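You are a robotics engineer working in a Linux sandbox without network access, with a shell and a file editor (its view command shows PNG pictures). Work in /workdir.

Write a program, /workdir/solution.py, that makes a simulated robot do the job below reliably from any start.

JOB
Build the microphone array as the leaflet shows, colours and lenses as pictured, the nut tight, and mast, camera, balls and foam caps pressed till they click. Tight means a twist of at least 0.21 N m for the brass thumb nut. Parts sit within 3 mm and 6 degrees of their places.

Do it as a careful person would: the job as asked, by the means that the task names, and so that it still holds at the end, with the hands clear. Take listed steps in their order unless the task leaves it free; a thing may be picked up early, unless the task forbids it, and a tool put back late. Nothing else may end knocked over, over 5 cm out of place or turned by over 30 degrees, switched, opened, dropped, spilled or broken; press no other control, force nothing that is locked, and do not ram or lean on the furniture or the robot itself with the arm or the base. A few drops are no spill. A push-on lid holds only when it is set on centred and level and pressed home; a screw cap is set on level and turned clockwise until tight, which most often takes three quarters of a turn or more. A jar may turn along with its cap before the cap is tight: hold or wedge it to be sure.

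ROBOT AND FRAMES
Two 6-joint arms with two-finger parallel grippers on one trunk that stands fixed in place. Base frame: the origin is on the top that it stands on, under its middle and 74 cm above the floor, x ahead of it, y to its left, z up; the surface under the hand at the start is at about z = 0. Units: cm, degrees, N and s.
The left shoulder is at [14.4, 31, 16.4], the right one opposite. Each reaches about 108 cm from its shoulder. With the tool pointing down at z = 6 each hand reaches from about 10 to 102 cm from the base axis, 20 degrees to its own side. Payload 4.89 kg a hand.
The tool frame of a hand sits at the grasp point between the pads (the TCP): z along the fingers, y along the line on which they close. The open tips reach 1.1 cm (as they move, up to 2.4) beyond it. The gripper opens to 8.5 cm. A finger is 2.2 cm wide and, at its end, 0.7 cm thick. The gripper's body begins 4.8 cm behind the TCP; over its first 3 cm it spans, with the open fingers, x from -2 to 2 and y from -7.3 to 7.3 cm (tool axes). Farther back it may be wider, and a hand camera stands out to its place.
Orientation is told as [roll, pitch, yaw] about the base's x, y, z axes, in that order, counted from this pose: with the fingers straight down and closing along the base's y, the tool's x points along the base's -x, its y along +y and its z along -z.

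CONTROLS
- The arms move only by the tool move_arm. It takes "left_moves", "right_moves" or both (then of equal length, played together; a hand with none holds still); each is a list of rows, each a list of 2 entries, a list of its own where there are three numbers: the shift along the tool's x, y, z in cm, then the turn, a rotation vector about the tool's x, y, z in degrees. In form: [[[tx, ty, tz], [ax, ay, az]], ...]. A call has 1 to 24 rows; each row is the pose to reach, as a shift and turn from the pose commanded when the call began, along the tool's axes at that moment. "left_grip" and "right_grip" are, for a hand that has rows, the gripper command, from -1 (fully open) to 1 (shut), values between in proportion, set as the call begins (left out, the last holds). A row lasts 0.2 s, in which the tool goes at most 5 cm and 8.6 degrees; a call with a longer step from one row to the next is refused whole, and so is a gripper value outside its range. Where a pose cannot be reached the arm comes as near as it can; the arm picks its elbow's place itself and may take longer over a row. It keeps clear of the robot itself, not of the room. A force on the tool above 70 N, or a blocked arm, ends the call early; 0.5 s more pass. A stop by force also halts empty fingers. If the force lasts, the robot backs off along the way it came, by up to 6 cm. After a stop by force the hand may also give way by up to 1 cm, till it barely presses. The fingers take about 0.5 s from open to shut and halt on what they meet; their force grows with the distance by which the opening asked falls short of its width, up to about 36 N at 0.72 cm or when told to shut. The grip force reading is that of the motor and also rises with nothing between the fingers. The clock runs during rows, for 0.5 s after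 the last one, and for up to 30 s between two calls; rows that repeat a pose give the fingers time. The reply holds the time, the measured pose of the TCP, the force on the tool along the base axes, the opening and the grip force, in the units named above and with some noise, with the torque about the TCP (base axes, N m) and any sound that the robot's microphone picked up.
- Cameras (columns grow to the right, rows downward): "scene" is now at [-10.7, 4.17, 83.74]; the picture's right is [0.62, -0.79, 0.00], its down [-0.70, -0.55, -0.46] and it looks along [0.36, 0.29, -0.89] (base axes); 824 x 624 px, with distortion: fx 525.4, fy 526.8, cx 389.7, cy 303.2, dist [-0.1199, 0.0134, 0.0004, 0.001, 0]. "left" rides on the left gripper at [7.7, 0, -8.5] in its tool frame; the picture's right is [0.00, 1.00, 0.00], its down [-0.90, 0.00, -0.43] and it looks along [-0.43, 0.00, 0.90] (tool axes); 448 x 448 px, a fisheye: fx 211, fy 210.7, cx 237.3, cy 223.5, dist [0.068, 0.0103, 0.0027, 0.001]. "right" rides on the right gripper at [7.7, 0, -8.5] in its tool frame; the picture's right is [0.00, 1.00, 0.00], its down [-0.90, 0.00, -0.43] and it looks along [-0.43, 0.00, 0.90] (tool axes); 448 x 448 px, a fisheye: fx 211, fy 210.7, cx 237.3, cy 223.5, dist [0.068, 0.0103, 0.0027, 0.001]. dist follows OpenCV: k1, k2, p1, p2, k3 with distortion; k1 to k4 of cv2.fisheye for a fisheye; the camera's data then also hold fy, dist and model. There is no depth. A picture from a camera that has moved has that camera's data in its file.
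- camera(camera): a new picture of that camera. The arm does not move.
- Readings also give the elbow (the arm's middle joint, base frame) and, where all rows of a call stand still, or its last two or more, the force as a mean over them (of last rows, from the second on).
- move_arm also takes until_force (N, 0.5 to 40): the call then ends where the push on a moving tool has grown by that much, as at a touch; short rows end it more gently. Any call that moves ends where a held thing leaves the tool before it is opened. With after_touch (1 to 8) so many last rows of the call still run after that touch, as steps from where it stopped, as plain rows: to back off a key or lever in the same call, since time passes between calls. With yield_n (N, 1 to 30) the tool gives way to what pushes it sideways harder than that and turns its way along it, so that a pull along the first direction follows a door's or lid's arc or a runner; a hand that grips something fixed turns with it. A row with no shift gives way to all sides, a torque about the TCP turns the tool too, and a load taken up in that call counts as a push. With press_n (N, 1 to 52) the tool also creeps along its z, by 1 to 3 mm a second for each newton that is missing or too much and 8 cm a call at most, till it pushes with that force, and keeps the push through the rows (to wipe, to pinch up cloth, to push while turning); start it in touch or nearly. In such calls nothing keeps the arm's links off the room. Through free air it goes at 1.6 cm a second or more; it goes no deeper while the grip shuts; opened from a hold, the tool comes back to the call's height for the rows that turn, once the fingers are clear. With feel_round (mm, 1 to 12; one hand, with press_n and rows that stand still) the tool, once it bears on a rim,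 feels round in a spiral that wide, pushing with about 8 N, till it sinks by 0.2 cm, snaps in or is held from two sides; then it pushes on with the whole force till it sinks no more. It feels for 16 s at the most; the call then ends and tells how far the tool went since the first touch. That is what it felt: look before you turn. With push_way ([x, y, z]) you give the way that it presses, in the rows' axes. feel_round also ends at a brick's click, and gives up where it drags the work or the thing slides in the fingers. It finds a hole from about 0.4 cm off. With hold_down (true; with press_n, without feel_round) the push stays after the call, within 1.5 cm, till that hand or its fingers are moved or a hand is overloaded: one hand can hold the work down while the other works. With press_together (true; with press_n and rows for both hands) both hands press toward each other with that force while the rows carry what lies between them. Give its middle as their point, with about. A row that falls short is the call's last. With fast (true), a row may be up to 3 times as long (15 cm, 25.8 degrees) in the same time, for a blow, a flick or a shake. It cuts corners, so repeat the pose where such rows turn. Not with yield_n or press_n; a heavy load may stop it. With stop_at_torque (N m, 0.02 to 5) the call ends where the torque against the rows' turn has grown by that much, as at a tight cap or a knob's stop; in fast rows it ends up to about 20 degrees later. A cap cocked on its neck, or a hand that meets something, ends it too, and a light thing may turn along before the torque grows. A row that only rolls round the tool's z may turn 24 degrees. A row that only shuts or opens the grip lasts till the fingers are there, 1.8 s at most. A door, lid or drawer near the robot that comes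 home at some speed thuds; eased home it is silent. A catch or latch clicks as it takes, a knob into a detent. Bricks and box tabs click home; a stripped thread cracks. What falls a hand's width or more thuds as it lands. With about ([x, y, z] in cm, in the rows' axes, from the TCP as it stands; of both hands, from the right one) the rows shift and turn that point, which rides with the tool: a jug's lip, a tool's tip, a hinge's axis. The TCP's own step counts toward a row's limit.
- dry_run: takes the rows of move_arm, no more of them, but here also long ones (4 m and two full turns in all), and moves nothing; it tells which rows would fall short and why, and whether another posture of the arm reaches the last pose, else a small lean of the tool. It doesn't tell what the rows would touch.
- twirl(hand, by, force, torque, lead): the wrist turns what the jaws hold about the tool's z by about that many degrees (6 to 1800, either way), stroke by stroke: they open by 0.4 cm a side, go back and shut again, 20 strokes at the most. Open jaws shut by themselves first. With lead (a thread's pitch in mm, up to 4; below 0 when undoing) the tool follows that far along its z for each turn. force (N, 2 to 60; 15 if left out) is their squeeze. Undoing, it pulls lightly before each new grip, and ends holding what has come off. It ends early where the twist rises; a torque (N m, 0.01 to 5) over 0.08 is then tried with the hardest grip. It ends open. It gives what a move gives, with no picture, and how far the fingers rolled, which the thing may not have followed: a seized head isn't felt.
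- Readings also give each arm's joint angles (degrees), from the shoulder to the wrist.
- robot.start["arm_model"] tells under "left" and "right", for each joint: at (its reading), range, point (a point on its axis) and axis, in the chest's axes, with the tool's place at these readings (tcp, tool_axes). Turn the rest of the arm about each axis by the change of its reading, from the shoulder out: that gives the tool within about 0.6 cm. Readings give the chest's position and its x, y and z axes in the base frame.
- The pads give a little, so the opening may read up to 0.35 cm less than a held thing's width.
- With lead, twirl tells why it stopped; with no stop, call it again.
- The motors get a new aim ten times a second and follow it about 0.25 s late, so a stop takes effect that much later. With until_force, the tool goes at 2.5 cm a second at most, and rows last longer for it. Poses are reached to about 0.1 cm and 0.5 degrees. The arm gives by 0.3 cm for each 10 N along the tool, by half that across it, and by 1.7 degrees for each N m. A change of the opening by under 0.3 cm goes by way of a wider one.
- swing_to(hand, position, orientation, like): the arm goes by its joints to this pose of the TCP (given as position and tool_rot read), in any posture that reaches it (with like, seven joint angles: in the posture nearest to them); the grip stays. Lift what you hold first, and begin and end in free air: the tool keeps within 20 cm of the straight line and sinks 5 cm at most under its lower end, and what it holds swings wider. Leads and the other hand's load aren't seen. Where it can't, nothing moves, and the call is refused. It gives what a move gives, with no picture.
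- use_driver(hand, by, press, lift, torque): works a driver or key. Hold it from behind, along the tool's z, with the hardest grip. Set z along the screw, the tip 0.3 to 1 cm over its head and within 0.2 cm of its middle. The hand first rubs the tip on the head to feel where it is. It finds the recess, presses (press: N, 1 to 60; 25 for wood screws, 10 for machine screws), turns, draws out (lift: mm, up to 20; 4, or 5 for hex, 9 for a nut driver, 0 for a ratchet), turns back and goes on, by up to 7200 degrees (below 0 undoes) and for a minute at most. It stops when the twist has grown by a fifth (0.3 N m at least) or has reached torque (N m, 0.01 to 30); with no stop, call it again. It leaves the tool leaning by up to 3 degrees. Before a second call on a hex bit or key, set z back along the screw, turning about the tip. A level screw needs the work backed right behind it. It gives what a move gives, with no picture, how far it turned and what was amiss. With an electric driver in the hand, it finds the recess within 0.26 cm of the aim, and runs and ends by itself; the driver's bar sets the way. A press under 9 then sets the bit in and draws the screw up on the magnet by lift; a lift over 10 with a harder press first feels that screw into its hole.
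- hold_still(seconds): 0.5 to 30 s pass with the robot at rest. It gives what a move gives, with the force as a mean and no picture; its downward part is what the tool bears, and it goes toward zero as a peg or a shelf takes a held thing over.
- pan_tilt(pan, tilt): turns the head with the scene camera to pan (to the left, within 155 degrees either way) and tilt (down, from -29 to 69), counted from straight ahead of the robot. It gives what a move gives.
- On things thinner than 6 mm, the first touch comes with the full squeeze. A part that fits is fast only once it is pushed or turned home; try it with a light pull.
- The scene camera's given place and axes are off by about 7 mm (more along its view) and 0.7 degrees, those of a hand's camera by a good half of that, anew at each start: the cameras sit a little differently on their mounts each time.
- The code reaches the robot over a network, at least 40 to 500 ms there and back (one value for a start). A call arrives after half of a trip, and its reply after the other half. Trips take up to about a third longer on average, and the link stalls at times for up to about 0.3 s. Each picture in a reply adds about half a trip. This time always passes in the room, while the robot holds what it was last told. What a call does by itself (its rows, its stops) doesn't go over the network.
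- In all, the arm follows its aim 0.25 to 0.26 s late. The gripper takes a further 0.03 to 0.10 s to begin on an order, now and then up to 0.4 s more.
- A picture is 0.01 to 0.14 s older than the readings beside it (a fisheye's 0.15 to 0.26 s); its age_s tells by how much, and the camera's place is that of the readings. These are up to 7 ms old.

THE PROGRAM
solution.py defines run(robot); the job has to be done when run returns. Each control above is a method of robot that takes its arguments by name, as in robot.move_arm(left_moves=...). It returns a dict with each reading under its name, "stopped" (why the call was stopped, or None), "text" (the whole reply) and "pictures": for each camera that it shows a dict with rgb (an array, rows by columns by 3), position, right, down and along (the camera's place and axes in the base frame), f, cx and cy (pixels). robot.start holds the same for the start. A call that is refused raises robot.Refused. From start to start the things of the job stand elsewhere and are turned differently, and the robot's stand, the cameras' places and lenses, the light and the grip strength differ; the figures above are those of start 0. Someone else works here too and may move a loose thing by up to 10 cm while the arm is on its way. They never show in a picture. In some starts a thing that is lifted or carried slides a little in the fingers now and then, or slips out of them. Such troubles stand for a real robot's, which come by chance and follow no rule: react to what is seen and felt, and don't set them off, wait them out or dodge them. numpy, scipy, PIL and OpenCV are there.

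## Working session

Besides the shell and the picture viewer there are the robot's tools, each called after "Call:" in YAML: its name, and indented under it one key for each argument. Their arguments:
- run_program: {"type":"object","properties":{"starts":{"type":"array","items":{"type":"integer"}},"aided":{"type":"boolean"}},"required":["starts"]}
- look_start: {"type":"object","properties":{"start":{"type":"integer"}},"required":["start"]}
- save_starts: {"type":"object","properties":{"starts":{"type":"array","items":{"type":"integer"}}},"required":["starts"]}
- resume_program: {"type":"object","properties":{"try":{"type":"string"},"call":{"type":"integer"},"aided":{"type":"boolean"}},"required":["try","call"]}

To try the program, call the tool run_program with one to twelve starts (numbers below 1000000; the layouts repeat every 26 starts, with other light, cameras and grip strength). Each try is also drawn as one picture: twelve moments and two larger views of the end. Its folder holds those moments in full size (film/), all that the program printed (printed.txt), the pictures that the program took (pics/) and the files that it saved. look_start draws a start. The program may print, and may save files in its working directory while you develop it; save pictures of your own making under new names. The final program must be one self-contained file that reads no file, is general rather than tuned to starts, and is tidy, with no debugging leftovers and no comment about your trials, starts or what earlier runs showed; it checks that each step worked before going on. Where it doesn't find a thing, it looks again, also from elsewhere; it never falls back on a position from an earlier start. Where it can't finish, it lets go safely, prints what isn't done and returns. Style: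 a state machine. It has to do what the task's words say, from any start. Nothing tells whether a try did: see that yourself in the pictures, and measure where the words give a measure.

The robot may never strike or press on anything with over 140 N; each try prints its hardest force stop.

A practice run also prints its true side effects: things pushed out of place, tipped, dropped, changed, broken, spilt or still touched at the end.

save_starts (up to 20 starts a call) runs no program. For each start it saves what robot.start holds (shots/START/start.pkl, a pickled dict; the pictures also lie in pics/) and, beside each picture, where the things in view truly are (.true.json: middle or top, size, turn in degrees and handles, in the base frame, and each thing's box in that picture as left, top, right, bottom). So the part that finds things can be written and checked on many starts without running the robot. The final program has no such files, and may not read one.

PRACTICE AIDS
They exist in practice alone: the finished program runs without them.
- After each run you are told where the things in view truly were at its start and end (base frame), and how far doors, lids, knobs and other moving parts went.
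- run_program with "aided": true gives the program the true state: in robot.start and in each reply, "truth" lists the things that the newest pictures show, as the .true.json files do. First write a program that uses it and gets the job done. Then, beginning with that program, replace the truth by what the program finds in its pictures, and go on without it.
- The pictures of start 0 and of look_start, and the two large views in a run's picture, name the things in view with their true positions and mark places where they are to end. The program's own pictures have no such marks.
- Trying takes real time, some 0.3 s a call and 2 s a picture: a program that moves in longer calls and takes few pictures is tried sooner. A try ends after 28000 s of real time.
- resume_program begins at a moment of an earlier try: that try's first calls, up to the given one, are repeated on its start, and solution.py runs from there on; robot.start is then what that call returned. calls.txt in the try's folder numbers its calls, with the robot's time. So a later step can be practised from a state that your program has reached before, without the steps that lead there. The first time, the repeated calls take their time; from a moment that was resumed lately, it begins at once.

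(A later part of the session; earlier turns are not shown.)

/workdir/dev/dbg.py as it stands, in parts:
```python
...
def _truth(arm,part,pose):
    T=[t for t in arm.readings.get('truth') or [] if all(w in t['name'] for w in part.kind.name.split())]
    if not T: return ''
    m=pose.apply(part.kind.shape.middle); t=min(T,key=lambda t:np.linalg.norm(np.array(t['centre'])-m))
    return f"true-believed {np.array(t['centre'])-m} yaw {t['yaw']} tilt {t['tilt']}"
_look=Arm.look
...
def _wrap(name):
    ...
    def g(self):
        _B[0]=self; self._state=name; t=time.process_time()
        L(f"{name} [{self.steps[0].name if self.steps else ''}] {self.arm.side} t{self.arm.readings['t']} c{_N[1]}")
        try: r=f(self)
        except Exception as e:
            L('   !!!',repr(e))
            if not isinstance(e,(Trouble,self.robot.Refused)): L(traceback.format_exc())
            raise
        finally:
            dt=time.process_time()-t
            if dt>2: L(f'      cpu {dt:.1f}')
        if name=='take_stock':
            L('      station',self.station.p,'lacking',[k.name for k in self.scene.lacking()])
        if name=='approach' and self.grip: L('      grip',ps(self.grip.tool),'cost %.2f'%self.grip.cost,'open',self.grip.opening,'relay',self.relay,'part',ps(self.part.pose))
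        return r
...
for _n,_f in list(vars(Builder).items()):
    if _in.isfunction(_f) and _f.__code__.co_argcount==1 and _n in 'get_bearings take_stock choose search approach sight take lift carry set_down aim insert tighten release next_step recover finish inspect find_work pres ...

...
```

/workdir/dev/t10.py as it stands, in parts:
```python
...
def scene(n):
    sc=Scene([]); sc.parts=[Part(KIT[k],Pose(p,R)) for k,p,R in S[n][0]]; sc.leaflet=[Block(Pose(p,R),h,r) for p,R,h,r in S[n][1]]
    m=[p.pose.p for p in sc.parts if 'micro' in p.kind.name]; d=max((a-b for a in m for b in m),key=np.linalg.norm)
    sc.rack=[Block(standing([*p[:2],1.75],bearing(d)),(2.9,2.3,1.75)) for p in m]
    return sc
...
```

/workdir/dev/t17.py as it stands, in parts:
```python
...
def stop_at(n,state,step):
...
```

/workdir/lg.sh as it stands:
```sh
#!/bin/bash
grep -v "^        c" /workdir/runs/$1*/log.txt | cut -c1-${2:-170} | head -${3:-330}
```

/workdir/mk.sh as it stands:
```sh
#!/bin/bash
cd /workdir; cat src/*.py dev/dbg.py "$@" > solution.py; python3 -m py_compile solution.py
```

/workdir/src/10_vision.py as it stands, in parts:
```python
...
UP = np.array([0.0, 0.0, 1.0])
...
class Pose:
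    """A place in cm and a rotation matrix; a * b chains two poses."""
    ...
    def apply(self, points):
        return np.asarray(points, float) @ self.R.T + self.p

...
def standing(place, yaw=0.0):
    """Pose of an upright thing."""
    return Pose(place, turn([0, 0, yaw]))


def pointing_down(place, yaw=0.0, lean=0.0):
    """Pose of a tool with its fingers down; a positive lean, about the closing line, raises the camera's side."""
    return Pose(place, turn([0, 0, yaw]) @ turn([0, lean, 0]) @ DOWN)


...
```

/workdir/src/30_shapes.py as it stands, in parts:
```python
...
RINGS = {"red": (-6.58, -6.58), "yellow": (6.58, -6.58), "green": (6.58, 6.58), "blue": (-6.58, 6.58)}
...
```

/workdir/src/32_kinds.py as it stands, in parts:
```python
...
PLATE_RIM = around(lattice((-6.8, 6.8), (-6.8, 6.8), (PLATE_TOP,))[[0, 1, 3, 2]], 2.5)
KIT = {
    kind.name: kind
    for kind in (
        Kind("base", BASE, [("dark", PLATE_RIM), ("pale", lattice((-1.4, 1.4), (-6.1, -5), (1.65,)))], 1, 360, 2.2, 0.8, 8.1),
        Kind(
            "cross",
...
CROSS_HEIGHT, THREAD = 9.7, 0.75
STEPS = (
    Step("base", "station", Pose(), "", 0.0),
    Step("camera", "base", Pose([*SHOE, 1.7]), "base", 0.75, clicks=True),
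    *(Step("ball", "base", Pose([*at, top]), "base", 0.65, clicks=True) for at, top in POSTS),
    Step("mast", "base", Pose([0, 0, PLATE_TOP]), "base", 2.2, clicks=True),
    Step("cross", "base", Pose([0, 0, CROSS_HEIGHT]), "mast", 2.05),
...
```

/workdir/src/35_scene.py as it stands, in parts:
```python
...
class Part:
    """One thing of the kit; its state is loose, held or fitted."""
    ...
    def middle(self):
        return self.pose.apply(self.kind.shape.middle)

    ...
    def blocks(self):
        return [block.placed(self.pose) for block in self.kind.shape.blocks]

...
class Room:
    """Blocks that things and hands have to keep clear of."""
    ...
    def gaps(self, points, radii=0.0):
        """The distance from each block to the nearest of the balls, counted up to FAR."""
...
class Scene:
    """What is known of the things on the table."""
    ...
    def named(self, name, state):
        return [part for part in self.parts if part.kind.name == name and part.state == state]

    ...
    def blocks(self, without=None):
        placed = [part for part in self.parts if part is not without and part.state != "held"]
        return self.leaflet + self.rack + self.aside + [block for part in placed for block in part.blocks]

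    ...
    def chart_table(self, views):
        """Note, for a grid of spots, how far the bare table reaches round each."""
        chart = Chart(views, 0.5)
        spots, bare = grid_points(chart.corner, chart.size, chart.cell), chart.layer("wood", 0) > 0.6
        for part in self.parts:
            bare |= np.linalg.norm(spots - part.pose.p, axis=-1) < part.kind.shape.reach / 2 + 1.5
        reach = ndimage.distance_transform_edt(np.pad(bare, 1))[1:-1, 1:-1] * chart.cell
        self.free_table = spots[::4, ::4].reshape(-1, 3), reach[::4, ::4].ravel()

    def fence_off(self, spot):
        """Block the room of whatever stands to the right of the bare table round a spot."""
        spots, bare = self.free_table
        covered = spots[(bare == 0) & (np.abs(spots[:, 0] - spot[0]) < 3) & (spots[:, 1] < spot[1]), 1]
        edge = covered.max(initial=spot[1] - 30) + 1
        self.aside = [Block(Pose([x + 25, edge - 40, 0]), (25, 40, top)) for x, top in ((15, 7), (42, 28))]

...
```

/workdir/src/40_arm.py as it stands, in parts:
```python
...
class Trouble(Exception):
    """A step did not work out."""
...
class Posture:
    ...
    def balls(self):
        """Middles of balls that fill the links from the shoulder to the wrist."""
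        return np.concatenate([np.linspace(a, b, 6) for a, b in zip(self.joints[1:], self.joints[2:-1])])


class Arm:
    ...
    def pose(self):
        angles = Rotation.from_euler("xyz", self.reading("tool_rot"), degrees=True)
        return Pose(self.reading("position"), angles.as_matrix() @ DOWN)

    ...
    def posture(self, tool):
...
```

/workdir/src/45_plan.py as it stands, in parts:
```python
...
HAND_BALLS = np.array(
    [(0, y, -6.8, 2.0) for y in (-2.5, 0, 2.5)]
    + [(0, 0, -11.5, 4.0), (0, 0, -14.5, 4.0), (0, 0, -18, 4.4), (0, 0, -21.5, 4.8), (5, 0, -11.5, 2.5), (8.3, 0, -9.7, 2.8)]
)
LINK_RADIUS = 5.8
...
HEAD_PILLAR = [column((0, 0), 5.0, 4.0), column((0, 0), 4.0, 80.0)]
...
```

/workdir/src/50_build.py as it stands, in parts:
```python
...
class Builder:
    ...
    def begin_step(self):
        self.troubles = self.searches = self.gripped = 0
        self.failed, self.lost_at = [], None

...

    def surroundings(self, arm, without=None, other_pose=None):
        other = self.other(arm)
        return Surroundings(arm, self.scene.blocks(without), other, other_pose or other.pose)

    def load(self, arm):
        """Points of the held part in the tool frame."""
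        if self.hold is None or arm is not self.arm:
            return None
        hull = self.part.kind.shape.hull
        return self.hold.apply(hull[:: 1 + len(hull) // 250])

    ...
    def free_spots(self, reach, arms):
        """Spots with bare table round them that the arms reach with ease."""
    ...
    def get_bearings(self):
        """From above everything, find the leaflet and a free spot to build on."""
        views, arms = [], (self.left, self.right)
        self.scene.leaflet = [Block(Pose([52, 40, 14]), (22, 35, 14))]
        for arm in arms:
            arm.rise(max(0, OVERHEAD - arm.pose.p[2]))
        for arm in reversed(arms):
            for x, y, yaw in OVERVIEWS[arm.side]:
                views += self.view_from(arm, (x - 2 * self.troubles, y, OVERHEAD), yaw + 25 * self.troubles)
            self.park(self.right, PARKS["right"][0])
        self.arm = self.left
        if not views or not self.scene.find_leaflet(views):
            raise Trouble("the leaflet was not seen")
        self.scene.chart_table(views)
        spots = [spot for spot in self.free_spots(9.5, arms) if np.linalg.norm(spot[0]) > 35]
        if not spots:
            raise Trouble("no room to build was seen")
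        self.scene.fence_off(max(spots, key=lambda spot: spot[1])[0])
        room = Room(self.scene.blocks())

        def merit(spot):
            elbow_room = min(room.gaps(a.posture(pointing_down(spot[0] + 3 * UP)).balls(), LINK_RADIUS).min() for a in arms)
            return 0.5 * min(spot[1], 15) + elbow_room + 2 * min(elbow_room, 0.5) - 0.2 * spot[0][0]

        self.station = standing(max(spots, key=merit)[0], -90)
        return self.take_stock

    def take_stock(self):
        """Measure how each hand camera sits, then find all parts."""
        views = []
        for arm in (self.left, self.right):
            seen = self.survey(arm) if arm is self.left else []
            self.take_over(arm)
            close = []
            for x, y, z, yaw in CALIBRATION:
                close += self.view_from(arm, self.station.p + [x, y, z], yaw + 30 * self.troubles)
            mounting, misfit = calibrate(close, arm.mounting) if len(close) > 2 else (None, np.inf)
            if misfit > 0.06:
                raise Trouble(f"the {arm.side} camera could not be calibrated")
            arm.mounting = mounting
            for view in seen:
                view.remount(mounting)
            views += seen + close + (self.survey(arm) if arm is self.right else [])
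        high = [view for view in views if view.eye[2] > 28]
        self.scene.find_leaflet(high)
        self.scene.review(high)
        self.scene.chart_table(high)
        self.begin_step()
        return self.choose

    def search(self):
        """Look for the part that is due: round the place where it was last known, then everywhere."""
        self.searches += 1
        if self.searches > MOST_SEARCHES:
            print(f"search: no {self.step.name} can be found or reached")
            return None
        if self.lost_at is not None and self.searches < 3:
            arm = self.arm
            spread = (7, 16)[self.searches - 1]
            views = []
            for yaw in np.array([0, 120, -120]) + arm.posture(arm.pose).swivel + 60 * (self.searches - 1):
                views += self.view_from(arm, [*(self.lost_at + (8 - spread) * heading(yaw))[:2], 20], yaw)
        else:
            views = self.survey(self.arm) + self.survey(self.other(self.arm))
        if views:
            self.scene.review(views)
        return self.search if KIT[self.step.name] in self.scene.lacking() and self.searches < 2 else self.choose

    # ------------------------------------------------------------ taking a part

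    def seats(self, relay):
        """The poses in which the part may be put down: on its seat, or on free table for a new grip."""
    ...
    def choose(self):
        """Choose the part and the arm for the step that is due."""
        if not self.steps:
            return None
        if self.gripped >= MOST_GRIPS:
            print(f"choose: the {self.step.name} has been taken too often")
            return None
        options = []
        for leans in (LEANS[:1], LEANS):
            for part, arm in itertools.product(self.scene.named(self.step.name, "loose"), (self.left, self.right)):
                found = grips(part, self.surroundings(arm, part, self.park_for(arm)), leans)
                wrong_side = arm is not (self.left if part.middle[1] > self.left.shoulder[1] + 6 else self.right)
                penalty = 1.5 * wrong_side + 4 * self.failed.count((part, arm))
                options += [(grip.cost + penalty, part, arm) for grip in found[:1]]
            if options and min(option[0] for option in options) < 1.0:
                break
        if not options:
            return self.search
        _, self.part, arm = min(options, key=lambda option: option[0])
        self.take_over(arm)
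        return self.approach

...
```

```bash
cd /workdir && export OMP_NUM_THREADS=1 && python3 - <<'E'
from dev.ed import sub
import re
s=open('src/50_build.py').read()
a=s.index('        spots = [spot for spot in self.free_spots(9.5, arms)'); b=s.index('        return self.take_stock\n')
s=s[:a]+'''        spots = self.free_spots(9.0, arms)
        if not spots:
            raise Trouble("no room to build was seen")
        self.station = standing(max(spots, key=lambda spot: spot[1])[0])
        self.scene.fence_off(self.station.p)
'''+s[b:]
s=s.replace('''        self.scene.chart_table(high)
        self.begin_step()
        return self.choose
''','''        self.scene.chart_table(high)
        return self.choose_station

    def choose_station(self):
        """Choose the spot for the base at which the arms have most room for all the steps."""
        base = next(iter(self.scene.named("base", "loose")), None)
        room = Room(self.scene.blocks(base) + HEAD_PILLAR)
        work = set()
        for step in STEPS:
            grasp = step.seat.p + (KIT[step.name].pinch + CROSS_HEIGHT * (step.frame == "cross")) * UP
            work |= {(self.nearer_arm(part), tuple(grasp)) for part in self.scene.named(step.name, "loose")}

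        def merit(station):
            postures = [arm.posture(pointing_down(station.apply(grasp))) for arm, grasp in work]
            elbow_room = min((room.gaps(posture.balls(), LINK_RADIUS).min() for posture in postures), default=0)
            return 2 * min(elbow_room, 3) + room.gaps(station.apply(PLATE_RIM), 1.5).min() - 0.05 * station.p[0]

        stations = [standing(spot, -90) for spot, _ in self.free_spots(8.4, (self.left, self.right))]
        stations = [station for station in stations if room.gaps(station.p[None] + UP, 9.0).min() > 0]
        if not stations:
            raise Trouble("no room to build was seen")
        self.station = max(stations, key=merit)
        self.begin_step()
        return self.choose
''')
s=s.replace('''    def surroundings(self, arm,''','''    def nearer_arm(self, part):
        return self.left if part.middle[1] > self.left.shoulder[1] + 6 else self.right

    def surroundings(self, arm,''')
s=s.replace('''                wrong_side = arm is not (self.left if part.middle[1] > self.left.shoulder[1] + 6 else self.right)
                penalty = 1.5 * wrong_side + 4''','''                penalty = 1.5 * (arm is not self.nearer_arm(part)) + 4''')
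open('src/50_build.py','w').write(s)
sub('40_arm.py','''        """Middles of balls that fill the links from the shoulder to the wrist."""
        return np.concatenate([np.linspace(a, b, 6) for a, b in zip(self.joints[1:], self.joints[2:-1])])''','''        """Middles of balls that fill the links from the shoulder to the wrist."""
        return np.concatenate([np.linspace(a, b, 6) for a, b in zip(self.joints[1:], self.joints[2:-1])])''')
sub('50_build.py','''            postures = [arm.posture(pointing_down(station.apply(grasp))) for arm, grasp in work]
            elbow_room = min((room.gaps(posture.balls(), LINK_RADIUS).min() for posture in postures), default=0)
''','''            tools = [(arm, pointing_down(station.apply(grasp))) for arm, grasp in work]
            balls = [np.r_[arm.posture(tool).balls(), tool.apply(HAND_BALLS[3:7, :3])] for arm, tool in tools]
            elbow_room = min((room.gaps(points, LINK_RADIUS).min() for points in balls), default=0)
''')
sub('35_scene.py','ndimage.distance_transform_edt(np.pad(bare, 1))','ndimage.distance_transform_cdt(np.pad(bare, 1))')
sub('35_scene.py','"""Note, for a grid of spots, how far the bare table reaches round each."""','"""Note, for a grid of spots, half the side of the largest square of bare table round each."""')
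sub('35_scene.py','spots[::4, ::4].reshape(-1, 3), reach[::4, ::4].ravel()','spots[::3, ::3].reshape(-1, 3), reach[::3, ::3].ravel()')
sub('/workdir/dev/dbg.py',"'get_bearings take_stock choose ","'get_bearings take_stock choose_station choose ")
sub('/workdir/dev/dbg.py',"if name=='take_stock':","if name=='choose_station':")
E
cat > dev/t16.py <<'E'
from dev.t5 import *
import multiprocessing as mp
S=pickle.load(open('dev/scenes.pkl','rb'))
def job(n):
    V=load(n); sc=Scene([]); sc.chart_table(V[1:22]); a=sc.free_table
    sc.parts=[Part(KIT[k],Pose(p,R)) for k,p,R in S[n][0]]; sc.chart_table(V[1:22])
    return sc.free_table,a
if __name__=='__main__':
    cv2.setNumThreads(1)
    res=mp.Pool(2).map(job,range(26))
    pickle.dump([(*s[:2],*r) for s,r in zip(S,res)],open('dev/scenes.pkl','wb'))
E
python3 -m dev.t16
cat > dev/t18.py <<'E'
from dev.t17 import *
for n in range(26):
    t=time.time(); b=stop_at(n,'choose','base'); room=Room(b.scene.blocks(b.scene.named('base','loose')[0])+HEAD_PILLAR); st=b.station
    g=lambda arm,p: room.gaps(np.r_[arm.posture(pointing_down(st.apply(p))).balls(),pointing_down(st.apply(p)).apply(HAND_BALLS[3:7,:3])],LINK_RADIUS).min()
    print(n,'%.0fs'%(time.time()-t),st.p[:2].round(1),'edge',round(b.scene.aside[0].pose.p[1]+40),'rim %.1f'%room.gaps(st.apply(PLATE_RIM)).min(),'camL %.1f baseR %.1f'%(g(b.left,(0,-5.55,3.8)),g(b.right,(0,0,2.2))),'ringsR',np.array([g(b.right,(*a,11)) for a in RINGS.values()]).round(1),'L',np.array([g(b.left,(*a,11)) for a in RINGS.values()]).round(1))
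E
python3 -m dev.t18
```

```text
0 2s [52.1 -2.6] edge -33 rim 4.0 camL 3.0 baseR 4.0 ringsR [4. 4. 4. 4.] L [4.  4.  4.  3.5]
1 1s [48.9 -3.9] edge -34 rim 4.0 camL 4.0 baseR 4.0 ringsR [4.  4.  4.  3.3] L [4.  4.  4.  3.3]
2 2s [45.5 -1.5] edge -34 rim 4.0 camL 4.0 baseR 4.0 ringsR [4. 4. 4. 4.] L [4. 4. 4. 4.]
3 2s [51.7 -2. ] edge -34 rim 4.0 camL 4.0 baseR 4.0 ringsR [4. 4. 4. 4.] L [4.  4.  4.  2.8]
4 2s [47.1  1.4] edge -34 rim 4.0 camL 4.0 baseR 4.0 ringsR [4.  4.  4.  3.3] L [4.  4.  4.  3.1]
5 2s [48.5 -2.2] edge -34 rim 4.0 camL 4.0 baseR 4.0 ringsR [4. 4. 4. 4.] L [4.  4.  4.  3.2]
6 1s [49.6 -5.8] edge -33 rim 4.0 camL 1.3 baseR 3.8 ringsR [2.7 3.4 3.1 0.3] L [2.7 4.  4.  0.3]
7 2s [47.7  2.2] edge -30 rim 4.0 camL 4.0 baseR 4.0 ringsR [4. 4. 4. 4.] L [4. 4. 4. 4.]
8 2s [48.2  1.8] edge -30 rim 4.0 camL 4.0 baseR 4.0 ringsR [4. 4. 4. 4.] L [4. 4. 4. 4.]
9 2s [51.8 -3.5] edge -34 rim 4.0 camL 4.0 baseR 4.0 ringsR [4. 4. 4. 4.] L [4.  4.  4.  3.4]
10 2s [51.3 -1.4] edge -33 rim 4.0 camL 4.0 baseR 4.0 ringsR [4. 4. 4. 4.] L [4. 4. 4. 4.]
11 2s [47.1 -1.7] edge -34 rim 4.0 camL 4.0 baseR 4.0 ringsR [4. 4. 4. 4.] L [4.  4.  4.  3.4]
12 2s [45.9 -1.7] edge -34 rim 4.0 camL 4.0 baseR 4.0 ringsR [4.  4.  4.  3.7] L [4.  4.  4.  3.7]
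13 2s [53.3 -1.3] edge -33 rim 4.0 camL 4.0 baseR 4.0 ringsR [4. 4. 4. 4.] L [4.  4.  4.  3.1]
14 2s [49.3 -2.1] edge -34 rim 4.0 camL 4.0 baseR 4.0 ringsR [4. 4. 4. 4.] L [4.  4.  4.  2.9]
15 1s [48.1 -5.8] edge -33 rim 4.0 camL 4.0 baseR 3.9 ringsR [ 4.   3.9  3.  -0.6] L [ 4.   4.   3.  -0.6]
16 2s [56.  -3.1] edge -34 rim 4.0 camL 4.0 baseR 4.0 ringsR [4. 4. 4. 4.] L [4. 4. 4. 4.]
17 2s [57.2 -2.6] edge -33 rim 4.0 camL 4.0 baseR 4.0 ringsR [4. 4. 4. 4.] L [4. 4. 4. 4.]
18 2s [57.6 -3.7] edge -34 rim 4.0 camL 4.0 baseR 4.0 ringsR [4. 4. 4. 4.] L [4. 4. 4. 4.]
19 2s [51.4 -1.5] edge -34 rim 4.0 camL 4.0 baseR 4.0 ringsR [4. 4. 4. 4.] L [4. 4. 4. 4.]
20 2s [49.8 -1.6] edge -34 rim 4.0 camL 4.0 baseR 4.0 ringsR [4. 4. 4. 4.] L [4. 4. 4. 4.]
21 1s [57.3 -3.4] edge -34 rim 4.0 camL 4.0 baseR 4.0 ringsR [4. 4. 4. 4.] L [4.  4.  4.  3.4]
22 2s [47.9 -2.1] edge -34 rim 4.0 camL 4.0 baseR 4.0 ringsR [4. 4. 4. 4.] L [4. 4. 4. 4.]
23 2s [53.3 -3. ] edge -34 rim 4.0 camL 4.0 baseR 4.0 ringsR [4. 4. 4. 4.] L [4. 4. 4. 3.]
24 2s [51.3  1.8] edge -30 rim 4.0 camL 4.0 baseR 4.0 ringsR [4. 4. 4. 4.] L [4.  4.  4.  3.9]
25 2s [48.5  2.7] edge -29 rim 4.0 camL 4.0 baseR 4.0 ringsR [4. 4. 4. 4.] L [4.  4.  4.  3.5]
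```

```bash
cd /workdir && export OMP_NUM_THREADS=1 && sed -i 's/for x, top in ((15, 7), (42, 28))/for x, top in ((15, 7), (42, 16), (48, 28))/' src/35_scene.py && (time timeout 570 python3 -m dev.sim 6 15) 2>&1 | cut -c1-330; ./mk.sh
```

```text
15 34s 367 calls 2413 rows [ 48. -12.] edge -33 crossL l10 c1.9 
6 38s 376 calls 2470 rows [47. -7.] edge -33 ballR l10 c1.2 | mastL l10 c1.9 | crossL l10 c2.2 

real	0m38.571s
user	1m2.984s
sys	0m9.370s
```

Call:
run_program:
  starts: [0]
  aided: true

```text
start 0: the program ran to its end; ended at 1096 s after 670 calls; force stops 0; side effects: none; picture: runs/030_start0/film.png
truly, at the start (base frame, cm): array base middle [24.4, 39.7, 3.4], turned -71.0 degrees; white cross middle [26.6, 60.1, 0.4], turned 0.0 degrees; rubber mount middle [24.9, 24.9, 0.9], turned -94.0 degrees; red pencil microphone middle [31.7, 15.1, 3.7], turned -94.0 degrees; rubber mount middle [14.1, 19.1, 0.9], turned -76.0 degrees; yellow pencil microphone middle [32.4, 25.5, 3.7], turned -94.0 degrees; rubber mount middle [25.5, 17.6, 0.9], turned -100.0 degrees; green pencil microphone middle [31.3, 9.9, 3.7], turned -94.0 degrees; rubber mount middle [24.4, 9.4, 0.9], turned -83.0 degrees; blue pencil microphone middle [32.0, 20.3, 3.7], turned -94.0 degrees; square mast middle [21.1, 75.5, 5.3], turned -101.0 degrees; brass thumb nut middle [16.0, 74.3, 0.8], turned -106.0 degrees; stereo camera middle [38.3, 70.4, 1.7], turned -81.0 degrees; round foam cap middle [8.8, 28.8, 1.9], turned -72.0 degrees; round foam cap middle [15.4, 24.5, 1.9], turned -73.0 degrees; round foam cap middle [6.6, 22.5, 1.9], turned -65.0 degrees
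truly, at the end (base frame, cm): array base middle [47.5, -4.4, 3.4], turned -91.0 degrees; white cross middle [47.6, -4.3, 10.1], turned -91.0 degrees; rubber mount middle [41.0, 2.3, 10.6], turned -109.0 degrees; red pencil microphone middle [41.0, 2.3, 11.8], turned -95.0 degrees; rubber mount middle [54.1, -11.0, 10.6], turned 133.0 degrees; yellow pencil microphone middle [40.9, -11.0, 11.8], turned 84.0 degrees; rubber mount middle [40.9, -10.9, 10.6], turned -101.0 degrees; green pencil microphone middle [54.0, -11.0, 11.8], turned -94.0 degrees; rubber mount middle [54.2, 2.2, 10.6], turned -60.0 degrees; blue pencil microphone middle [54.2, 2.1, 11.8], turned -126.0 degrees; square mast middle [47.5, -4.4, 6.5], turned 179.0 degrees; brass thumb nut middle [47.5, -4.4, 11.3], turned 98.0 degrees; stereo camera middle [42.0, -4.3, 3.4], turned -90.0 degrees; round foam cap middle [54.2, 2.1, 14.8], turned -117.0 degrees; round foam cap middle [40.9, -11.0, 14.8], turned -29.0 degrees; round foam cap middle [54.0, -11.0, 14.8], turned 84.0 degrees
sight: the ball is not where it was
sight: the ball is not where it was
sight: the ball is not where it was
```

View /workdir/runs/030_start0/film.png

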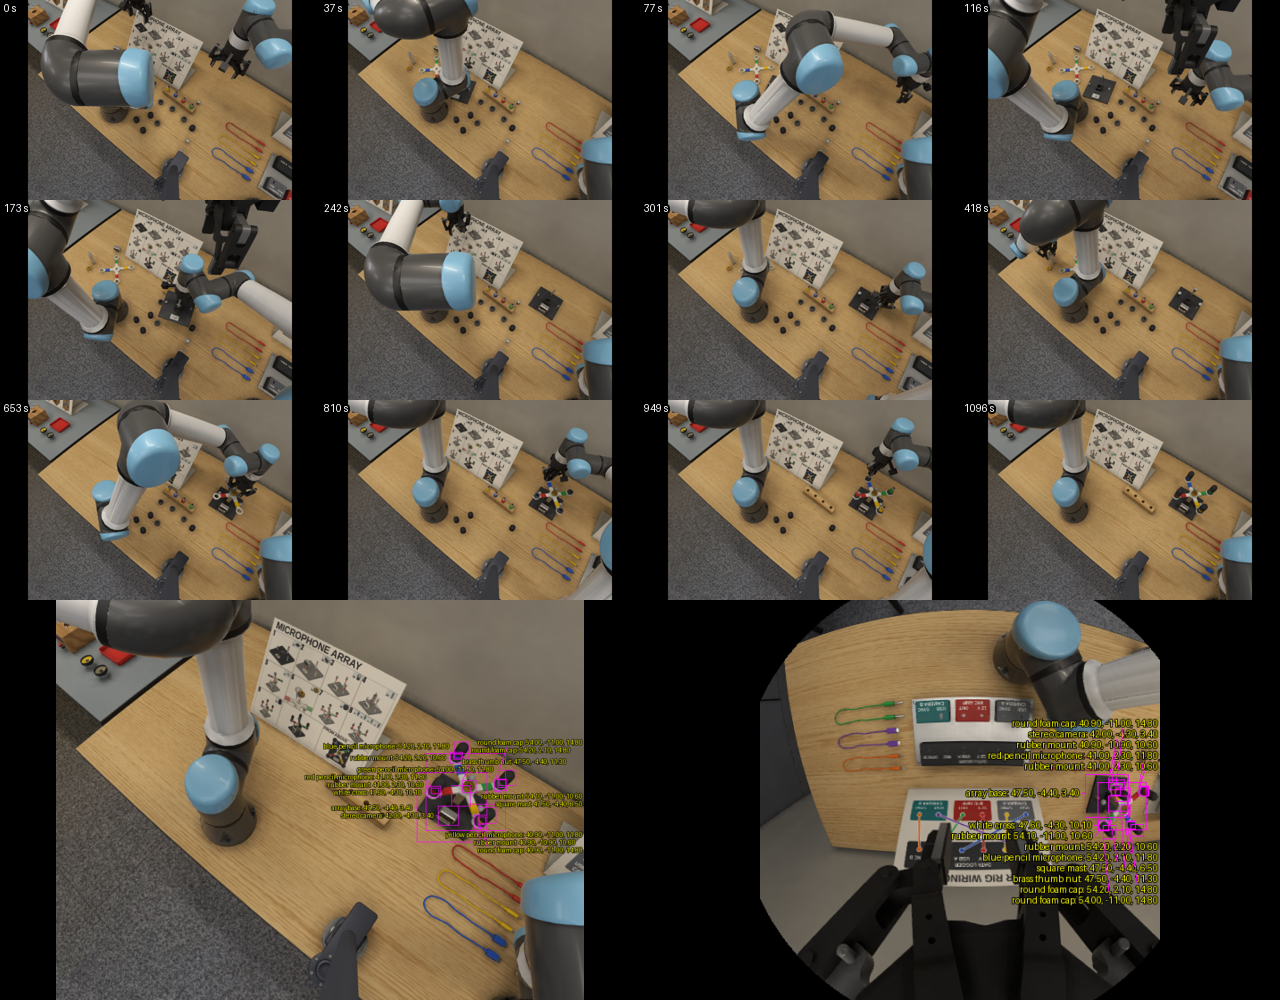

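```bash
cd /workdir && ./lg.sh 030 150 2000 | grep -v "SNAP\|^choose\|^next_step\|^lift\|^carry" | sed 's/true-believed/tb/; s/ change//; s/      / /' | head -230
```

```text
get_bearings [base] right t0.0 c0
take_stock [base] left t27.8 c18
 calib 4 (array([ 0.44, -0.  , -0.08, -0.51, -0.37,  0.26]), 0.008325609719088575)
 calib 4 (array([-0.44, -0.09, -0.06, -0.31, -0.05,  0.12]), 0.010640347679627602)
 cpu 10.2
 station [47.63 -4.4   0.  ] lacking []
approach [base] right t143.3 c92
 grip [26.68 40.42  2.67] y-71.6 t180.0 cost 0.07 open 8.5 relay False part [24.35 39.64  0.  ] y-71.6 t0.0
sight [base] right t154.4 c93
 view 26 tb [0.05 0.06 0.07] yaw -71.0 tilt 0
 fit BASE (0, 1, 5) sup 0.72 n620 [-0.04 -0.06  0.    0.    0.    0.12]
take [base] right t155.6 c95
 view 27 tb [0.08 0.12 0.07] yaw -71.0 tilt 0
 fit BASE (0,) sup 0.59 n482 [ 0. -0.  0.  0.  0.  0.]
set_down [base] right t182.2 c106
 view 28 tb [-0.08  0.02  0.07] yaw -90.0 tilt 0
 fit BASE (0, 1, 5) sup 0.70 n613 [-0.21 -0.1   0.    0.    0.   -0.14]
approach [camera] left t200.4 c117
 grip [38.39 70.35  3.25] y6.9 t180.0 cost 0.54 open 6.28 relay False part [38.39 70.35  0.  ] y-83.1 t0.0
sight [camera] left t207.6 c120
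 view 29 tb [-0.07  0.05  0.  ] yaw -81.0 tilt 0
 fit CAMERA (0, 1, 5) sup 0.71 n196 [-0.05  0.05  0.    0.    0.    2.42]
take [camera] left t208.7 c122
 view 30 tb [-0.02  0.01  0.  ] yaw -81.0 tilt 0
 fit CAMERA (0,) sup 0.85 n134 [-0.1  -0.02  0.    0.    0.    0.  ]
aim [camera] left t224.3 c131
 view 31 tb [0.1  0.01 0.04] yaw -90.0 tilt 0
 fit BASE (0, 1, 5) sup 0.56 n441 [0.16 0.04 0.   0.   0.   0.03]
insert [camera] left t225.4 c133
release [camera] left t233.0 c136
 view 32 tb [0.04 0.02 0.  ] yaw -90.0 tilt 0
 fit CAMERA (0, 1) sup 0.84 n196 [-0.06  0.01  0.    0.    0.    0.  ]
approach [ball] right t245.4 c142
 grip [15.76  1.7   3.44] y120.0 t180.0 cost 0.11 open 3.3 relay False part [15.76  1.7   0.  ] y-0.0 t0.0
sight [ball] right t250.6 c143
 view 33 tb [-6.16 -0.   -0.05] yaw -91.0 tilt 0
 fit BALL (0, 1) sup 0.97 n73 [-0.09 -0.06  0.    0.    0.    0.  ]
take [ball] right t251.8 c145
 view 34 
 fit BALL (0,) sup 0.48 n54 [ 0.01 -0.02  0.    0.    0.    0.  ]
aim [ball] right t261.7 c151
 view 35 tb [-38.    -0.06  -7.51] yaw -91.0 tilt 0
 fit BASE (0, 1, 5) sup 0.64 n447 [-0.19  0.01  0.    0.    0.   -0.4 ]
insert [ball] right t262.9 c153
release [ball] right t268.7 c156
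 view 36 tb [-37.93   0.06  -3.25] yaw -91.0 tilt 0
 fit BALL (0, 1) sup 0.94 n72 [ 0.   -0.06  0.    0.    0.    0.  ]
approach [ball] right t272.4 c160
 grip [37.38  8.18  3.44] y165.0 t180.0 cost 0.19 open 3.3 relay False part [37.38  8.18  0.  ] y-0.0 t0.0
sight [ball] right t277.9 c162
 view 37 
 fit BALL (0, 1) sup 0.97 n72 [0.   0.08 0.   0.   0.   0.  ]
take [ball] right t279.0 c164
 view 38 
 fit BALL (0,) sup 0.46 n54 [ 0.01 -0.    0.    0.    0.    0.  ]
aim [ball] right t292.8 c171
 view 39 tb [ 0.27 12.17 -4.3 ] yaw -108.0 tilt 0
 fit BASE (0, 1, 5) sup 0.65 n442 [ 0.07 -0.02  0.    0.    0.   -0.02]
insert [ball] right t294.0 c173
release [ball] right t300.6 c178
 view 40 tb [ 0.19 11.98 -1.35] yaw -108.0 tilt 0
 fit BALL (0, 1) sup 0.74 n72 [-0.03 -0.05  0.    0.    0.    0.  ]
approach [ball] right t304.3 c182
 cpu 4.8
 grip [9.6  1.66 3.44] y150.0 t180.0 cost 0.72 open 3.3 relay False part [9.6  1.66 0.  ] y-0.0 t0.0
sight [ball] right t317.5 c184
 view 41 
 fit BALL (0, 1) sup 0.92 n72 [-0.07 -0.09  0.    0.    0.    0.  ]
   !!! Trouble('the ball is not where it was')
recover [ball] right t318.6 c186
search [ball] right t320.9 c187
search [ball] right t320.9 c187
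 view 42 tb [-0.    0.04 -0.05] yaw -91.0 tilt 0
 view 43 tb [-0.    0.04 -0.05] yaw -91.0 tilt 0
approach [ball] right t332.4 c194
 grip [9.58 1.62 3.44] y60.0 t180.0 cost 0.85 open 3.3 relay False part [9.58 1.62 0.  ] y-0.0 t0.0
sight [ball] right t338.8 c195
 view 44 tb [ 0.02  0.08 -0.05] yaw -91.0 tilt 0
 fit BALL (0, 1) sup 0.78 n72 [-0.03 -0.05  0.    0.    0.    0.  ]
   !!! Trouble('the ball is not where it was')
recover [ball] right t340.0 c197
search [ball] right t342.5 c198
search [ball] right t342.5 c198
 view 45 tb [ 0.02  0.08 -0.05] yaw -91.0 tilt 0
 view 46 tb [ 0.02  0.08 -0.05] yaw -91.0 tilt 0
approach [ball] right t355.0 c205
 grip [9.58 1.62 3.44] y60.0 t180.0 cost 0.85 open 3.3 relay False part [9.58 1.62 0.  ] y-0.0 t0.0
sight [ball] right t361.4 c206
 view 47 tb [ 0.02  0.08 -0.05] yaw -91.0 tilt 0
 fit BALL (0, 1) sup 0.81 n72 [-0.03 -0.05  0.    0.    0.    0.  ]
   !!! Trouble('the ball is not where it was')
recover [ball] right t362.5 c208
search [ball] right t364.8 c209
search [ball] right t364.8 c209
 view 48 tb [ 0.02  0.08 -0.05] yaw -91.0 tilt 0
 view 49 tb [ 0.02  0.08 -0.05] yaw -91.0 tilt 0
approach [ball] right t377.5 c216
 grip [9.59 1.62 3.44] y60.0 t180.0 cost 0.84 open 3.3 relay False part [9.59 1.62 0.  ] y-0.0 t0.0
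sight [ball] right t384.0 c217
 view 50 tb [ 0.01  0.08 -0.05] yaw -91.0 tilt 0
 fit BALL (0, 1) sup 0.83 n72 [-0.05 -0.04  0.    0.    0.    0.  ]
take [ball] right t385.1 c219
 view 51 tb [0.05 0.02 0.05] yaw -91.0 tilt 0
 fit BALL (0,) sup 0.91 n54 [-0.   -0.01  0.    0.    0.    0.  ]
aim [ball] right t395.5 c226
 view 52 tb [ 0.08  0.05 -0.04] yaw -138.0 tilt 0
 fit BASE (0, 1, 5) sup 0.59 n360 [-0.09 -0.01  0.    0.    0.   -0.07]
insert [ball] right t396.7 c228
release [ball] right t401.1 c230
 view 53 tb [0.08 0.1  0.05] yaw -138.0 tilt 0
 fit BALL (0, 1) sup 0.93 n72 [0.04 0.01 0.   0.   0.   0.  ]
approach [mast] left t409.4 c235
 grip [21.14 75.44  7.93] y81.6 t180.0 cost 0.10 open 3.53 relay False part [21.14 75.44  0.  ] y81.6 t0.0
sight [mast] left t412.3 c236
 view 54 tb [-0.04  0.06  0.02] yaw -101.0 tilt 0
 fit MAST (0, 1, 5) sup 0.77 n213 [-0.03  0.03  0.    0.    0.   -0.27]
take [mast] left t413.5 c238
 view 55 tb [0.09 0.03 0.02] yaw -99.0 tilt 0
 fit MAST (0,) sup 0.68 n137 [0.01 0.06 0.   0.   0.   0.  ]
aim [mast] left t428.3 c246
 view 56 tb [-0.05 -0.01  0.03] yaw 179.0 tilt 0
 fit BASE (0, 1, 5) sup 0.88 n364 [ 0.14 -0.02  0.    0.    0.    0.43]
insert [mast] left t429.4 c248
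release [mast] left t439.9 c253
 view 57 tb [-0.05  0.01  0.02] yaw 179.0 tilt 0
 fit MAST (0, 1) sup 0.83 n176 [-0.09  0.03  0.    0.    0.    0.  ]
approach [cross] left t444.4 c257
 grip [26.63 60.35  2.48] y89.8 t170.0 cost 1.97 open 6.16 relay False part [26.63 60.07  0.  ] y-0.2 t0.0
sight [cross] left t449.6 c258
 view 58 tb [-0.03  0.03 -0.  ] yaw 0.0 tilt 0
 fit CROSS (0, 1, 5) sup 0.80 n455 [ 0.01 -0.04  0.    0.    0.    0.01]
take [cross] left t450.8 c260
 view 59 tb [ 0.06  0.07 -0.  ] yaw 0.0 tilt 0
 fit CROSS (0,) sup 0.72 n345 [0.   0.04 0.   0.   0.   0.  ]
aim [cross] left t466.7 c268
 view 60 tb [ 0.04 -0.05  0.  ] yaw -91.0 tilt 0
 fit MAST (0, 1) sup 0.84 n44 [-0.06  0.05  0.    0.    0.    0.  ]
insert [cross] left t467.8 c270
release [cross] left t474.2 c272
 view 61 tb [ 0.11  0.06 -0.  ] yaw -90.0 tilt 0
 fit CROSS (0, 1) sup 0.76 n378 [0.03 0.01 0.   0.   0.   0.  ]
approach [nut] left t477.9 c276
 grip [16.05 74.32  2.88] y135.0 t180.0 cost 0.67 open 4.42 relay False part [16.05 74.32  0.  ] y-0.0 t0.0
sight [nut] left t487.4 c280
 view 62 tb [-0.05 -0.02  0.05] yaw -106.0 tilt 0
 fit NUT (0, 1) sup 0.86 n134 [ 0.01 -0.05  0.    0.    0.    0.  ]
take [nut] left t488.6 c282
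 view 63 tb [-0.06  0.03  0.05] yaw -106.0 tilt 0
 fit NUT (0,) sup 0.91 n87 [ 0.01 -0.01  0.    0.    0.    0.  ]
aim [nut] left t501.9 c290
 view 64 tb [ 0.03  0.01 -0.  ] yaw 119.0 tilt 0
 fit CROSS (0, 1, 5) sup 0.72 n341 [0.05 0.01 0.   0.   0.   0.09]
insert [nut] left t503.0 c292
tighten [nut] left t514.2 c298
release [nut] left t676.3 c304
 view 65 tb [-0.05 -0.04  0.05] yaw 98.0 tilt 0
 fit NUT (0, 1) sup 0.80 n127 [-0.06 -0.05  0.    0.    0.    0.  ]
approach [mount] right t688.8 c310
 grip [24.88 24.84  3.43] y150.0 t180.0 cost 0.14 open 4.45 relay False part [24.88 24.84  0.  ] y-0.0 t0.0
sight [mount] right t696.7 c313
 view 66 tb [ 0.02  0.06 -0.  ] yaw -94.0 tilt 0
 fit MOUNT (0, 1) sup 0.91 n147 [-0.04 -0.02  0.    0.    0.    0.  ]
take [mount] right t697.9 c315
 view 67 tb [ 0.06 -0.03 -0.  ] yaw -94.0 tilt 1
 fit MOUNT (0,) sup 0.55 n115 [ 0.04 -0.02  0.    0.    0.    0.  ]
aim [mount] right t707.3 c322
 view 68 tb [-0.01  0.04  0.02] yaw -110.0 tilt 1
 fit CROSS (0, 1, 5) sup 0.89 n427 [-0.13 -0.03  0.    0.    0.   -0.16]
insert [mount] right t708.4 c324
release [mount] right t715.9 c328
 view 69 tb [ 0.09  0.03 -0.  ] yaw -111.0 tilt 0
 fit MOUNT (0, 1) sup 0.91 n137 [ 0.03 -0.05  0.    0.    0.    0.  ]
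approach [mount] right t719.4 c332
 grip [25.42 17.57  3.43] y165.0 t180.0 cost 0.12 open 4.45 relay False part [25.42 17.57  0.  ] y-0.0 t0.0
sight [mount] right t724.3 c334
 view 70 tb [ 0.08  0.03 -0.  ] yaw -100.0 tilt 0
 fit MOUNT (0, 1) sup 0.95 n147 [-0.   -0.07  0.    0.    0.    0.  ]
take [mount] right t725.4 c336
 view 71 tb [-0.01  0.    0.1 ] yaw -100.0 tilt 1
 fit MOUNT (0,) sup 0.45 n114 [ 0.02 -0.01  0.    0.    0.    0.  ]
aim [mount] right t736.0 c343
 view 72 tb [-0.    0.04  0.09] yaw -100.0 tilt 1
 fit CROSS (0, 1, 5) sup 0.86 n487 [ 0.03 -0.07  0.    0.    0.   -0.01]
insert [mount] right t737.1 c345
release [mount] right t742.8 c348
 view 73 tb [ 0.11  0.06 -0.  ] yaw -100.0 tilt 0
 fit MOUNT (0, 1) sup 0.78 n136 [ 0.07 -0.07  0.    0.    0.    0.  ]
approach [mount] right t746.5 c352
 grip [14.09 19.11  3.43] y105.0 t180.0 cost 0.27 open 4.45 relay False part [14.09 19.11  0.  ] y-0.0 t0.0
sight [mount] right t751.6 c353
 view 74 tb [ 0.01 -0.01 -0.  ] yaw -76.0 tilt 0
 fit MOUNT (0, 1) sup 0.97 n147 [-0.07 -0.06  0.    0.    0.    0.  ]
take [mount] right t752.8 c355
 view 75 tb [-0.12  0.05  0.1 ] yaw -76.0 tilt 0
 fit MOUNT (0,) sup 0.65 n118 [ 0.02 -0.06  0.    0.    0.    0.  ]
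aim [mount] right t766.6 c363
 view 76 tb [ 0.05 -0.1   0.03] yaw 134.0 tilt 0
 fit CROSS (0, 1, 5) sup 0.88 n412 [0.06 0.01 0.   0.   0.   0.02]
insert [mount] right t767.8 c365
release [mount] right t778.3 c371
 view 77 tb [ 0.09  0.09 -0.  ] yaw 133.0 tilt 0
 fit MOUNT (0, 1) sup 0.95 n137 [-0.02  0.04  0.    0.    0.    0.  ]
approach [mount] right t781.8 c375
 grip [24.31  9.31  3.43] y30.0 t180.0 cost 0.26 open 4.45 relay False part [24.31  9.31  0.  ] y-0.0 t0.0
sight [mount] right t788.4 c377
 view 78 tb [ 0.09  0.09 -0.  ] yaw -83.0 tilt 0
 fit MOUNT (0, 1) sup 0.93 n147 [-0.06 -0.06  0.    0.    0.    0.  ]
take [mount] right t789.5 c379
 view 79 tb [ 0.15  0.05 -0.  ] yaw -83.0 tilt 0
 fit MOUNT (0,) sup 0.82 n117 [-0.02 -0.01  0.    0.    0.    0.  ]
aim [mount] right t799.4 c386
 view 80 tb [0.16 0.18 0.05] yaw -69.0 tilt 0
 fit CROSS (0, 1, 5) sup 0.84 n352 [ 0.    0.06  0.    0.    0.   -0.06]
insert [mount] right t800.6 c388
release [mount] right t810.3 c394
 view 81 tb [ 0.04  0.08 -0.  ] yaw -62.0 tilt 0
 fit MOUNT (0, 1) sup 0.82 n137 [-0.11 -0.07  0.    0.    0.   -0.  ]
 cpu 2.8
approach [red microphone] right t813.7 c398
 grip [31.59 15.06  6.22] y90.0 t180.0 cost 1.24 open 3.7 relay False part [31.59 15.06  0.6 ] y-0.0 t0.0
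sight [red microphone] right t820.5 c399
 view 82 tb [ 0.11  0.04 -0.  ] yaw -94.0 tilt 0
 fit MIC (0, 1) sup 0.72 n178 [-0.03 -0.06  0.    0.    0.    0.  ]
take [red microphone] right t821.7 c401
 view 83 tb [-0.06  0.11 -0.  ] yaw -94.0 tilt 0
 fit MIC (0,) sup 0.47 n140 [ 0.   -0.01  0.    0.    0.    0.  ]
aim [red microphone] right t831.8 c408
 view 84 tb [0.03 0.15 0.02] yaw -95.0 tilt 0
 fit CROSS (0, 1, 5) sup 0.61 n364 [-0.06 -0.02  0.    0.    0.    0.07]
insert [red microphone] right t833.0 c410
```

```bash
cd /workdir && ls runs/030_start0 runs/030_start0/film; ls runs/030_start0/pics | wc -l; ls -l --time-style=full-iso runs/030_start0/pics | awk '{print $7,$9}' | sed -n '2~24p'; head -12 runs/030_start0/calls.txt | cut -c1-150; awk '{print $2,$3,$4}' runs/030_start0/calls.txt | tr -d '0-9.:' | sort | uniq -c | sort -rn | head; ./lg.sh 030 150 2000 | grep -v "SNAP\|^choose\|^next_step\|^lift\|^carry\|^sight\|^take\|^aim\|^insert\|^approach\|grip" | sed 's/true-believed/tb/; s/ change//; s/      / /' | tail -68 | grep -v "^release" | paste - - | cut -c1-130
```

```text
runs/030_start0:
calls.txt
film
film.png
log.txt
pics
printed.txt
snaps.pkl
solution.py
views.pkl

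runs/030_start0/film:
00_0s.png
01_37s.png
02_77s.png
03_116s.png
04_173s.png
05_242s.png
06_301s.png
07_418s.png
08_653s.png
09_810s.png
10_949s.png
11_1096s.png
234
00:00:00.000000000 000_left.json
00:00:00.000000000 058_left.json
00:00:00.000000000 122_right.json
00:00:00.000000000 213_right.json
00:00:00.000000000 287_right.json
00:00:00.000000000 360_left.json
00:00:00.000000000 451_right.json
00:00:00.000000000 529_right.json
00:00:00.000000000 599_right.json
00:00:00.000000000 672_right.json
1 1.0 s move_arm
2 2.3 s move_arm
3 2.4 s dry_run
4 3.9 s move_arm
5 5.1 s hold_still
6 5.1 s camera
7 5.2 s dry_run
8 8.2 s move_arm
9 11.2 s move_arm
10 12.3 s hold_still
11 12.4 s camera
12 12.5 s dry_run
    328  s move_arm
    117  s hold_still
    114  s camera
    107  s dry_run
      4  s twirl
 fit MIC (0, 1) sup 0.74 n148 [ 0.11 -0.    0.    0.    0.   -0.  ]	 view 86 tb [ 0.03  0.12 -0.  ] yaw -94.0 tilt 0
 fit MIC (0, 1) sup 0.67 n178 [ 0.03 -0.02  0.    0.    0.    0.  ]	 view 87 tb [ 0.01  0.14 -0.  ] yaw -94.0 tilt 0
 fit MIC (0,) sup 0.41 n140 [ 0.   -0.01  0.    0.    0.    0.  ]	 view 88 tb [ 0.05 -0.07 -0.03] yaw 85.0 tilt 0
 fit CROSS (0, 1, 5) sup 0.69 n364 [ 0.01 -0.04  0.    0.    0.   -0.08]	 view 89 tb [ 0.11 -0.07 -0.  ] yaw 85.0 tilt 0
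 fit MIC (0, 1) sup 0.78 n148 [-0.01 -0.06  0.    0.    0.   -0.  ]	 cpu 3.1
 view 90 tb [ 0.06  0.03 -0.  ] yaw -94.0 tilt 0	 fit MIC (0, 1) sup 0.80 n178 [-0.02 -0.    0.    0.    0.    0.  ]
 view 91 tb [ 0.08  0.04 -0.  ] yaw -94.0 tilt 0	 fit MIC (0,) sup 0.49 n139 [ 0.   -0.02  0.    0.    0.    0.  ]
 view 92 tb [-0.07 -0.02  0.01] yaw -95.0 tilt 0	 fit CROSS (0, 1, 5) sup 0.72 n363 [0.07 0.01 0.   0.   0.   0.1 ]
 view 93 tb [ 0.07  0.07 -0.  ] yaw -95.0 tilt 0	 fit MIC (0, 1) sup 0.79 n148 [-0.03  0.03  0.    0.    0.    0.  ]
 cpu 2.1	 view 94 tb [ 0.07  0.08 -0.  ] yaw -94.0 tilt 0
 fit MIC (0, 1) sup 0.72 n178 [-0.01 -0.03  0.    0.    0.    0.  ]	 view 95 tb [ 0.07  0.1  -0.  ] yaw -94.0 tilt 0
 fit MIC (0,) sup 0.43 n141 [ 0.   -0.02  0.    0.    0.    0.  ]	 view 96 tb [ 0.08  0.15 -0.03] yaw -125.0 tilt 0
 fit CROSS (0, 1, 5) sup 0.80 n377 [-0.04  0.05  0.    0.    0.   -0.03]	 view 97 tb [ 0.07  0.16 -0.  ] yaw -125.0 tilt 0
 fit MIC (0, 1) sup 0.79 n149 [-0.04  0.05  0.    0.    0.    0.  ]	 view 98 tb [-7.41 21.17  0.03] yaw -73.0 tilt 0
 fit CAP (0, 1) sup 0.89 n137 [ 0.02 -0.02  0.    0.    0.    0.  ]	 view 99 tb [-7.44 21.19  0.03] yaw -73.0 tilt 0
 fit CAP (0,) sup 0.59 n58 [0.04 0.16 0.   0.   0.   0.  ]	 view 100 tb [-25.57  22.21 -16.91] yaw -73.0 tilt 0
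 fit CROSS (0, 1, 5) sup 0.67 n367 [-0.03 -0.02  0.    0.    0.    0.05]	 view 101 tb [-25.54  22.24 -12.87] yaw -73.0 tilt 0
 fit CAP (0, 1) sup 0.77 n137 [ 0.   -0.04  0.    0.    0.   -0.  ]	 view 102 tb [0.08 0.01 0.03] yaw -73.0 tilt 0
 fit CAP (0, 1) sup 0.83 n137 [ 0.   -0.07  0.    0.    0.    0.  ]	 view 103 tb [-0.12  0.07  0.03] yaw -73.0 tilt 1
 fit CAP (0,) sup 0.41 n56 [-0.07  0.12  0.    0.    0.    0.  ]	 view 104 tb [ 0.   -0.    0.07] yaw -29.0 tilt 1
 fit CROSS (0, 1, 5) sup 0.65 n367 [ 0.02 -0.07  0.    0.    0.    0.05]	 view 105 tb [ 0.06 -0.02  0.03] yaw -29.0 tilt 0
 fit CAP (0, 1) sup 0.79 n136 [ 0.04 -0.06  0.    0.    0.   -0.  ]	 view 106 tb [0.06 0.05 0.03] yaw -65.0 tilt 0
 fit CAP (0, 1) sup 0.86 n137 [-0.   -0.08  0.    0.    0.    0.  ]	 view 107 tb [0.06 0.13 0.03] yaw -65.0 tilt 0
 fit CAP (0,) sup 0.58 n60 [-0.03 -0.02  0.    0.    0.    0.  ]	 view 108 tb [-0.14 -0.01 -0.06] yaw 84.0 tilt 0
 fit CROSS (0, 1, 5) sup 0.63 n361 [ 0.09  0.05  0.    0.    0.   -0.13]	 view 109 tb [-0.07  0.07  0.03] yaw 84.0 tilt 0
 fit CAP (0, 1) sup 0.85 n136 [-0.1  0.   0.   0.   0.   0. ]	   dry (row 24: the arm would meet the robot's body; short by 2.2 cm
 view 110 tb [-0.    0.03  0.03] yaw -72.0 tilt 0	 fit CAP (0, 1) sup 0.92 n137 [-0.03 -0.08  0.    0.    0.    0.  ]
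 view 111 tb [0.03 0.1  0.03] yaw -72.0 tilt 0	 fit CAP (0,) sup 0.55 n58 [0.02 0.07 0.   0.   0.   0.  ]
 view 112 tb [ 0.04 -0.03  0.04] yaw -117.0 tilt 1	 fit CROSS (0, 1, 5) sup 0.78 n380 [-0.07  0.05  0.    0.    0.    0.04]
 view 113 tb [ 0.05 -0.04  0.03] yaw -117.0 tilt 0	 fit CAP (0, 1) sup 0.85 n137 [-0.01 -0.07  0.    0.    0.    0.  ]
finish [] right t1091.6 c562	
```

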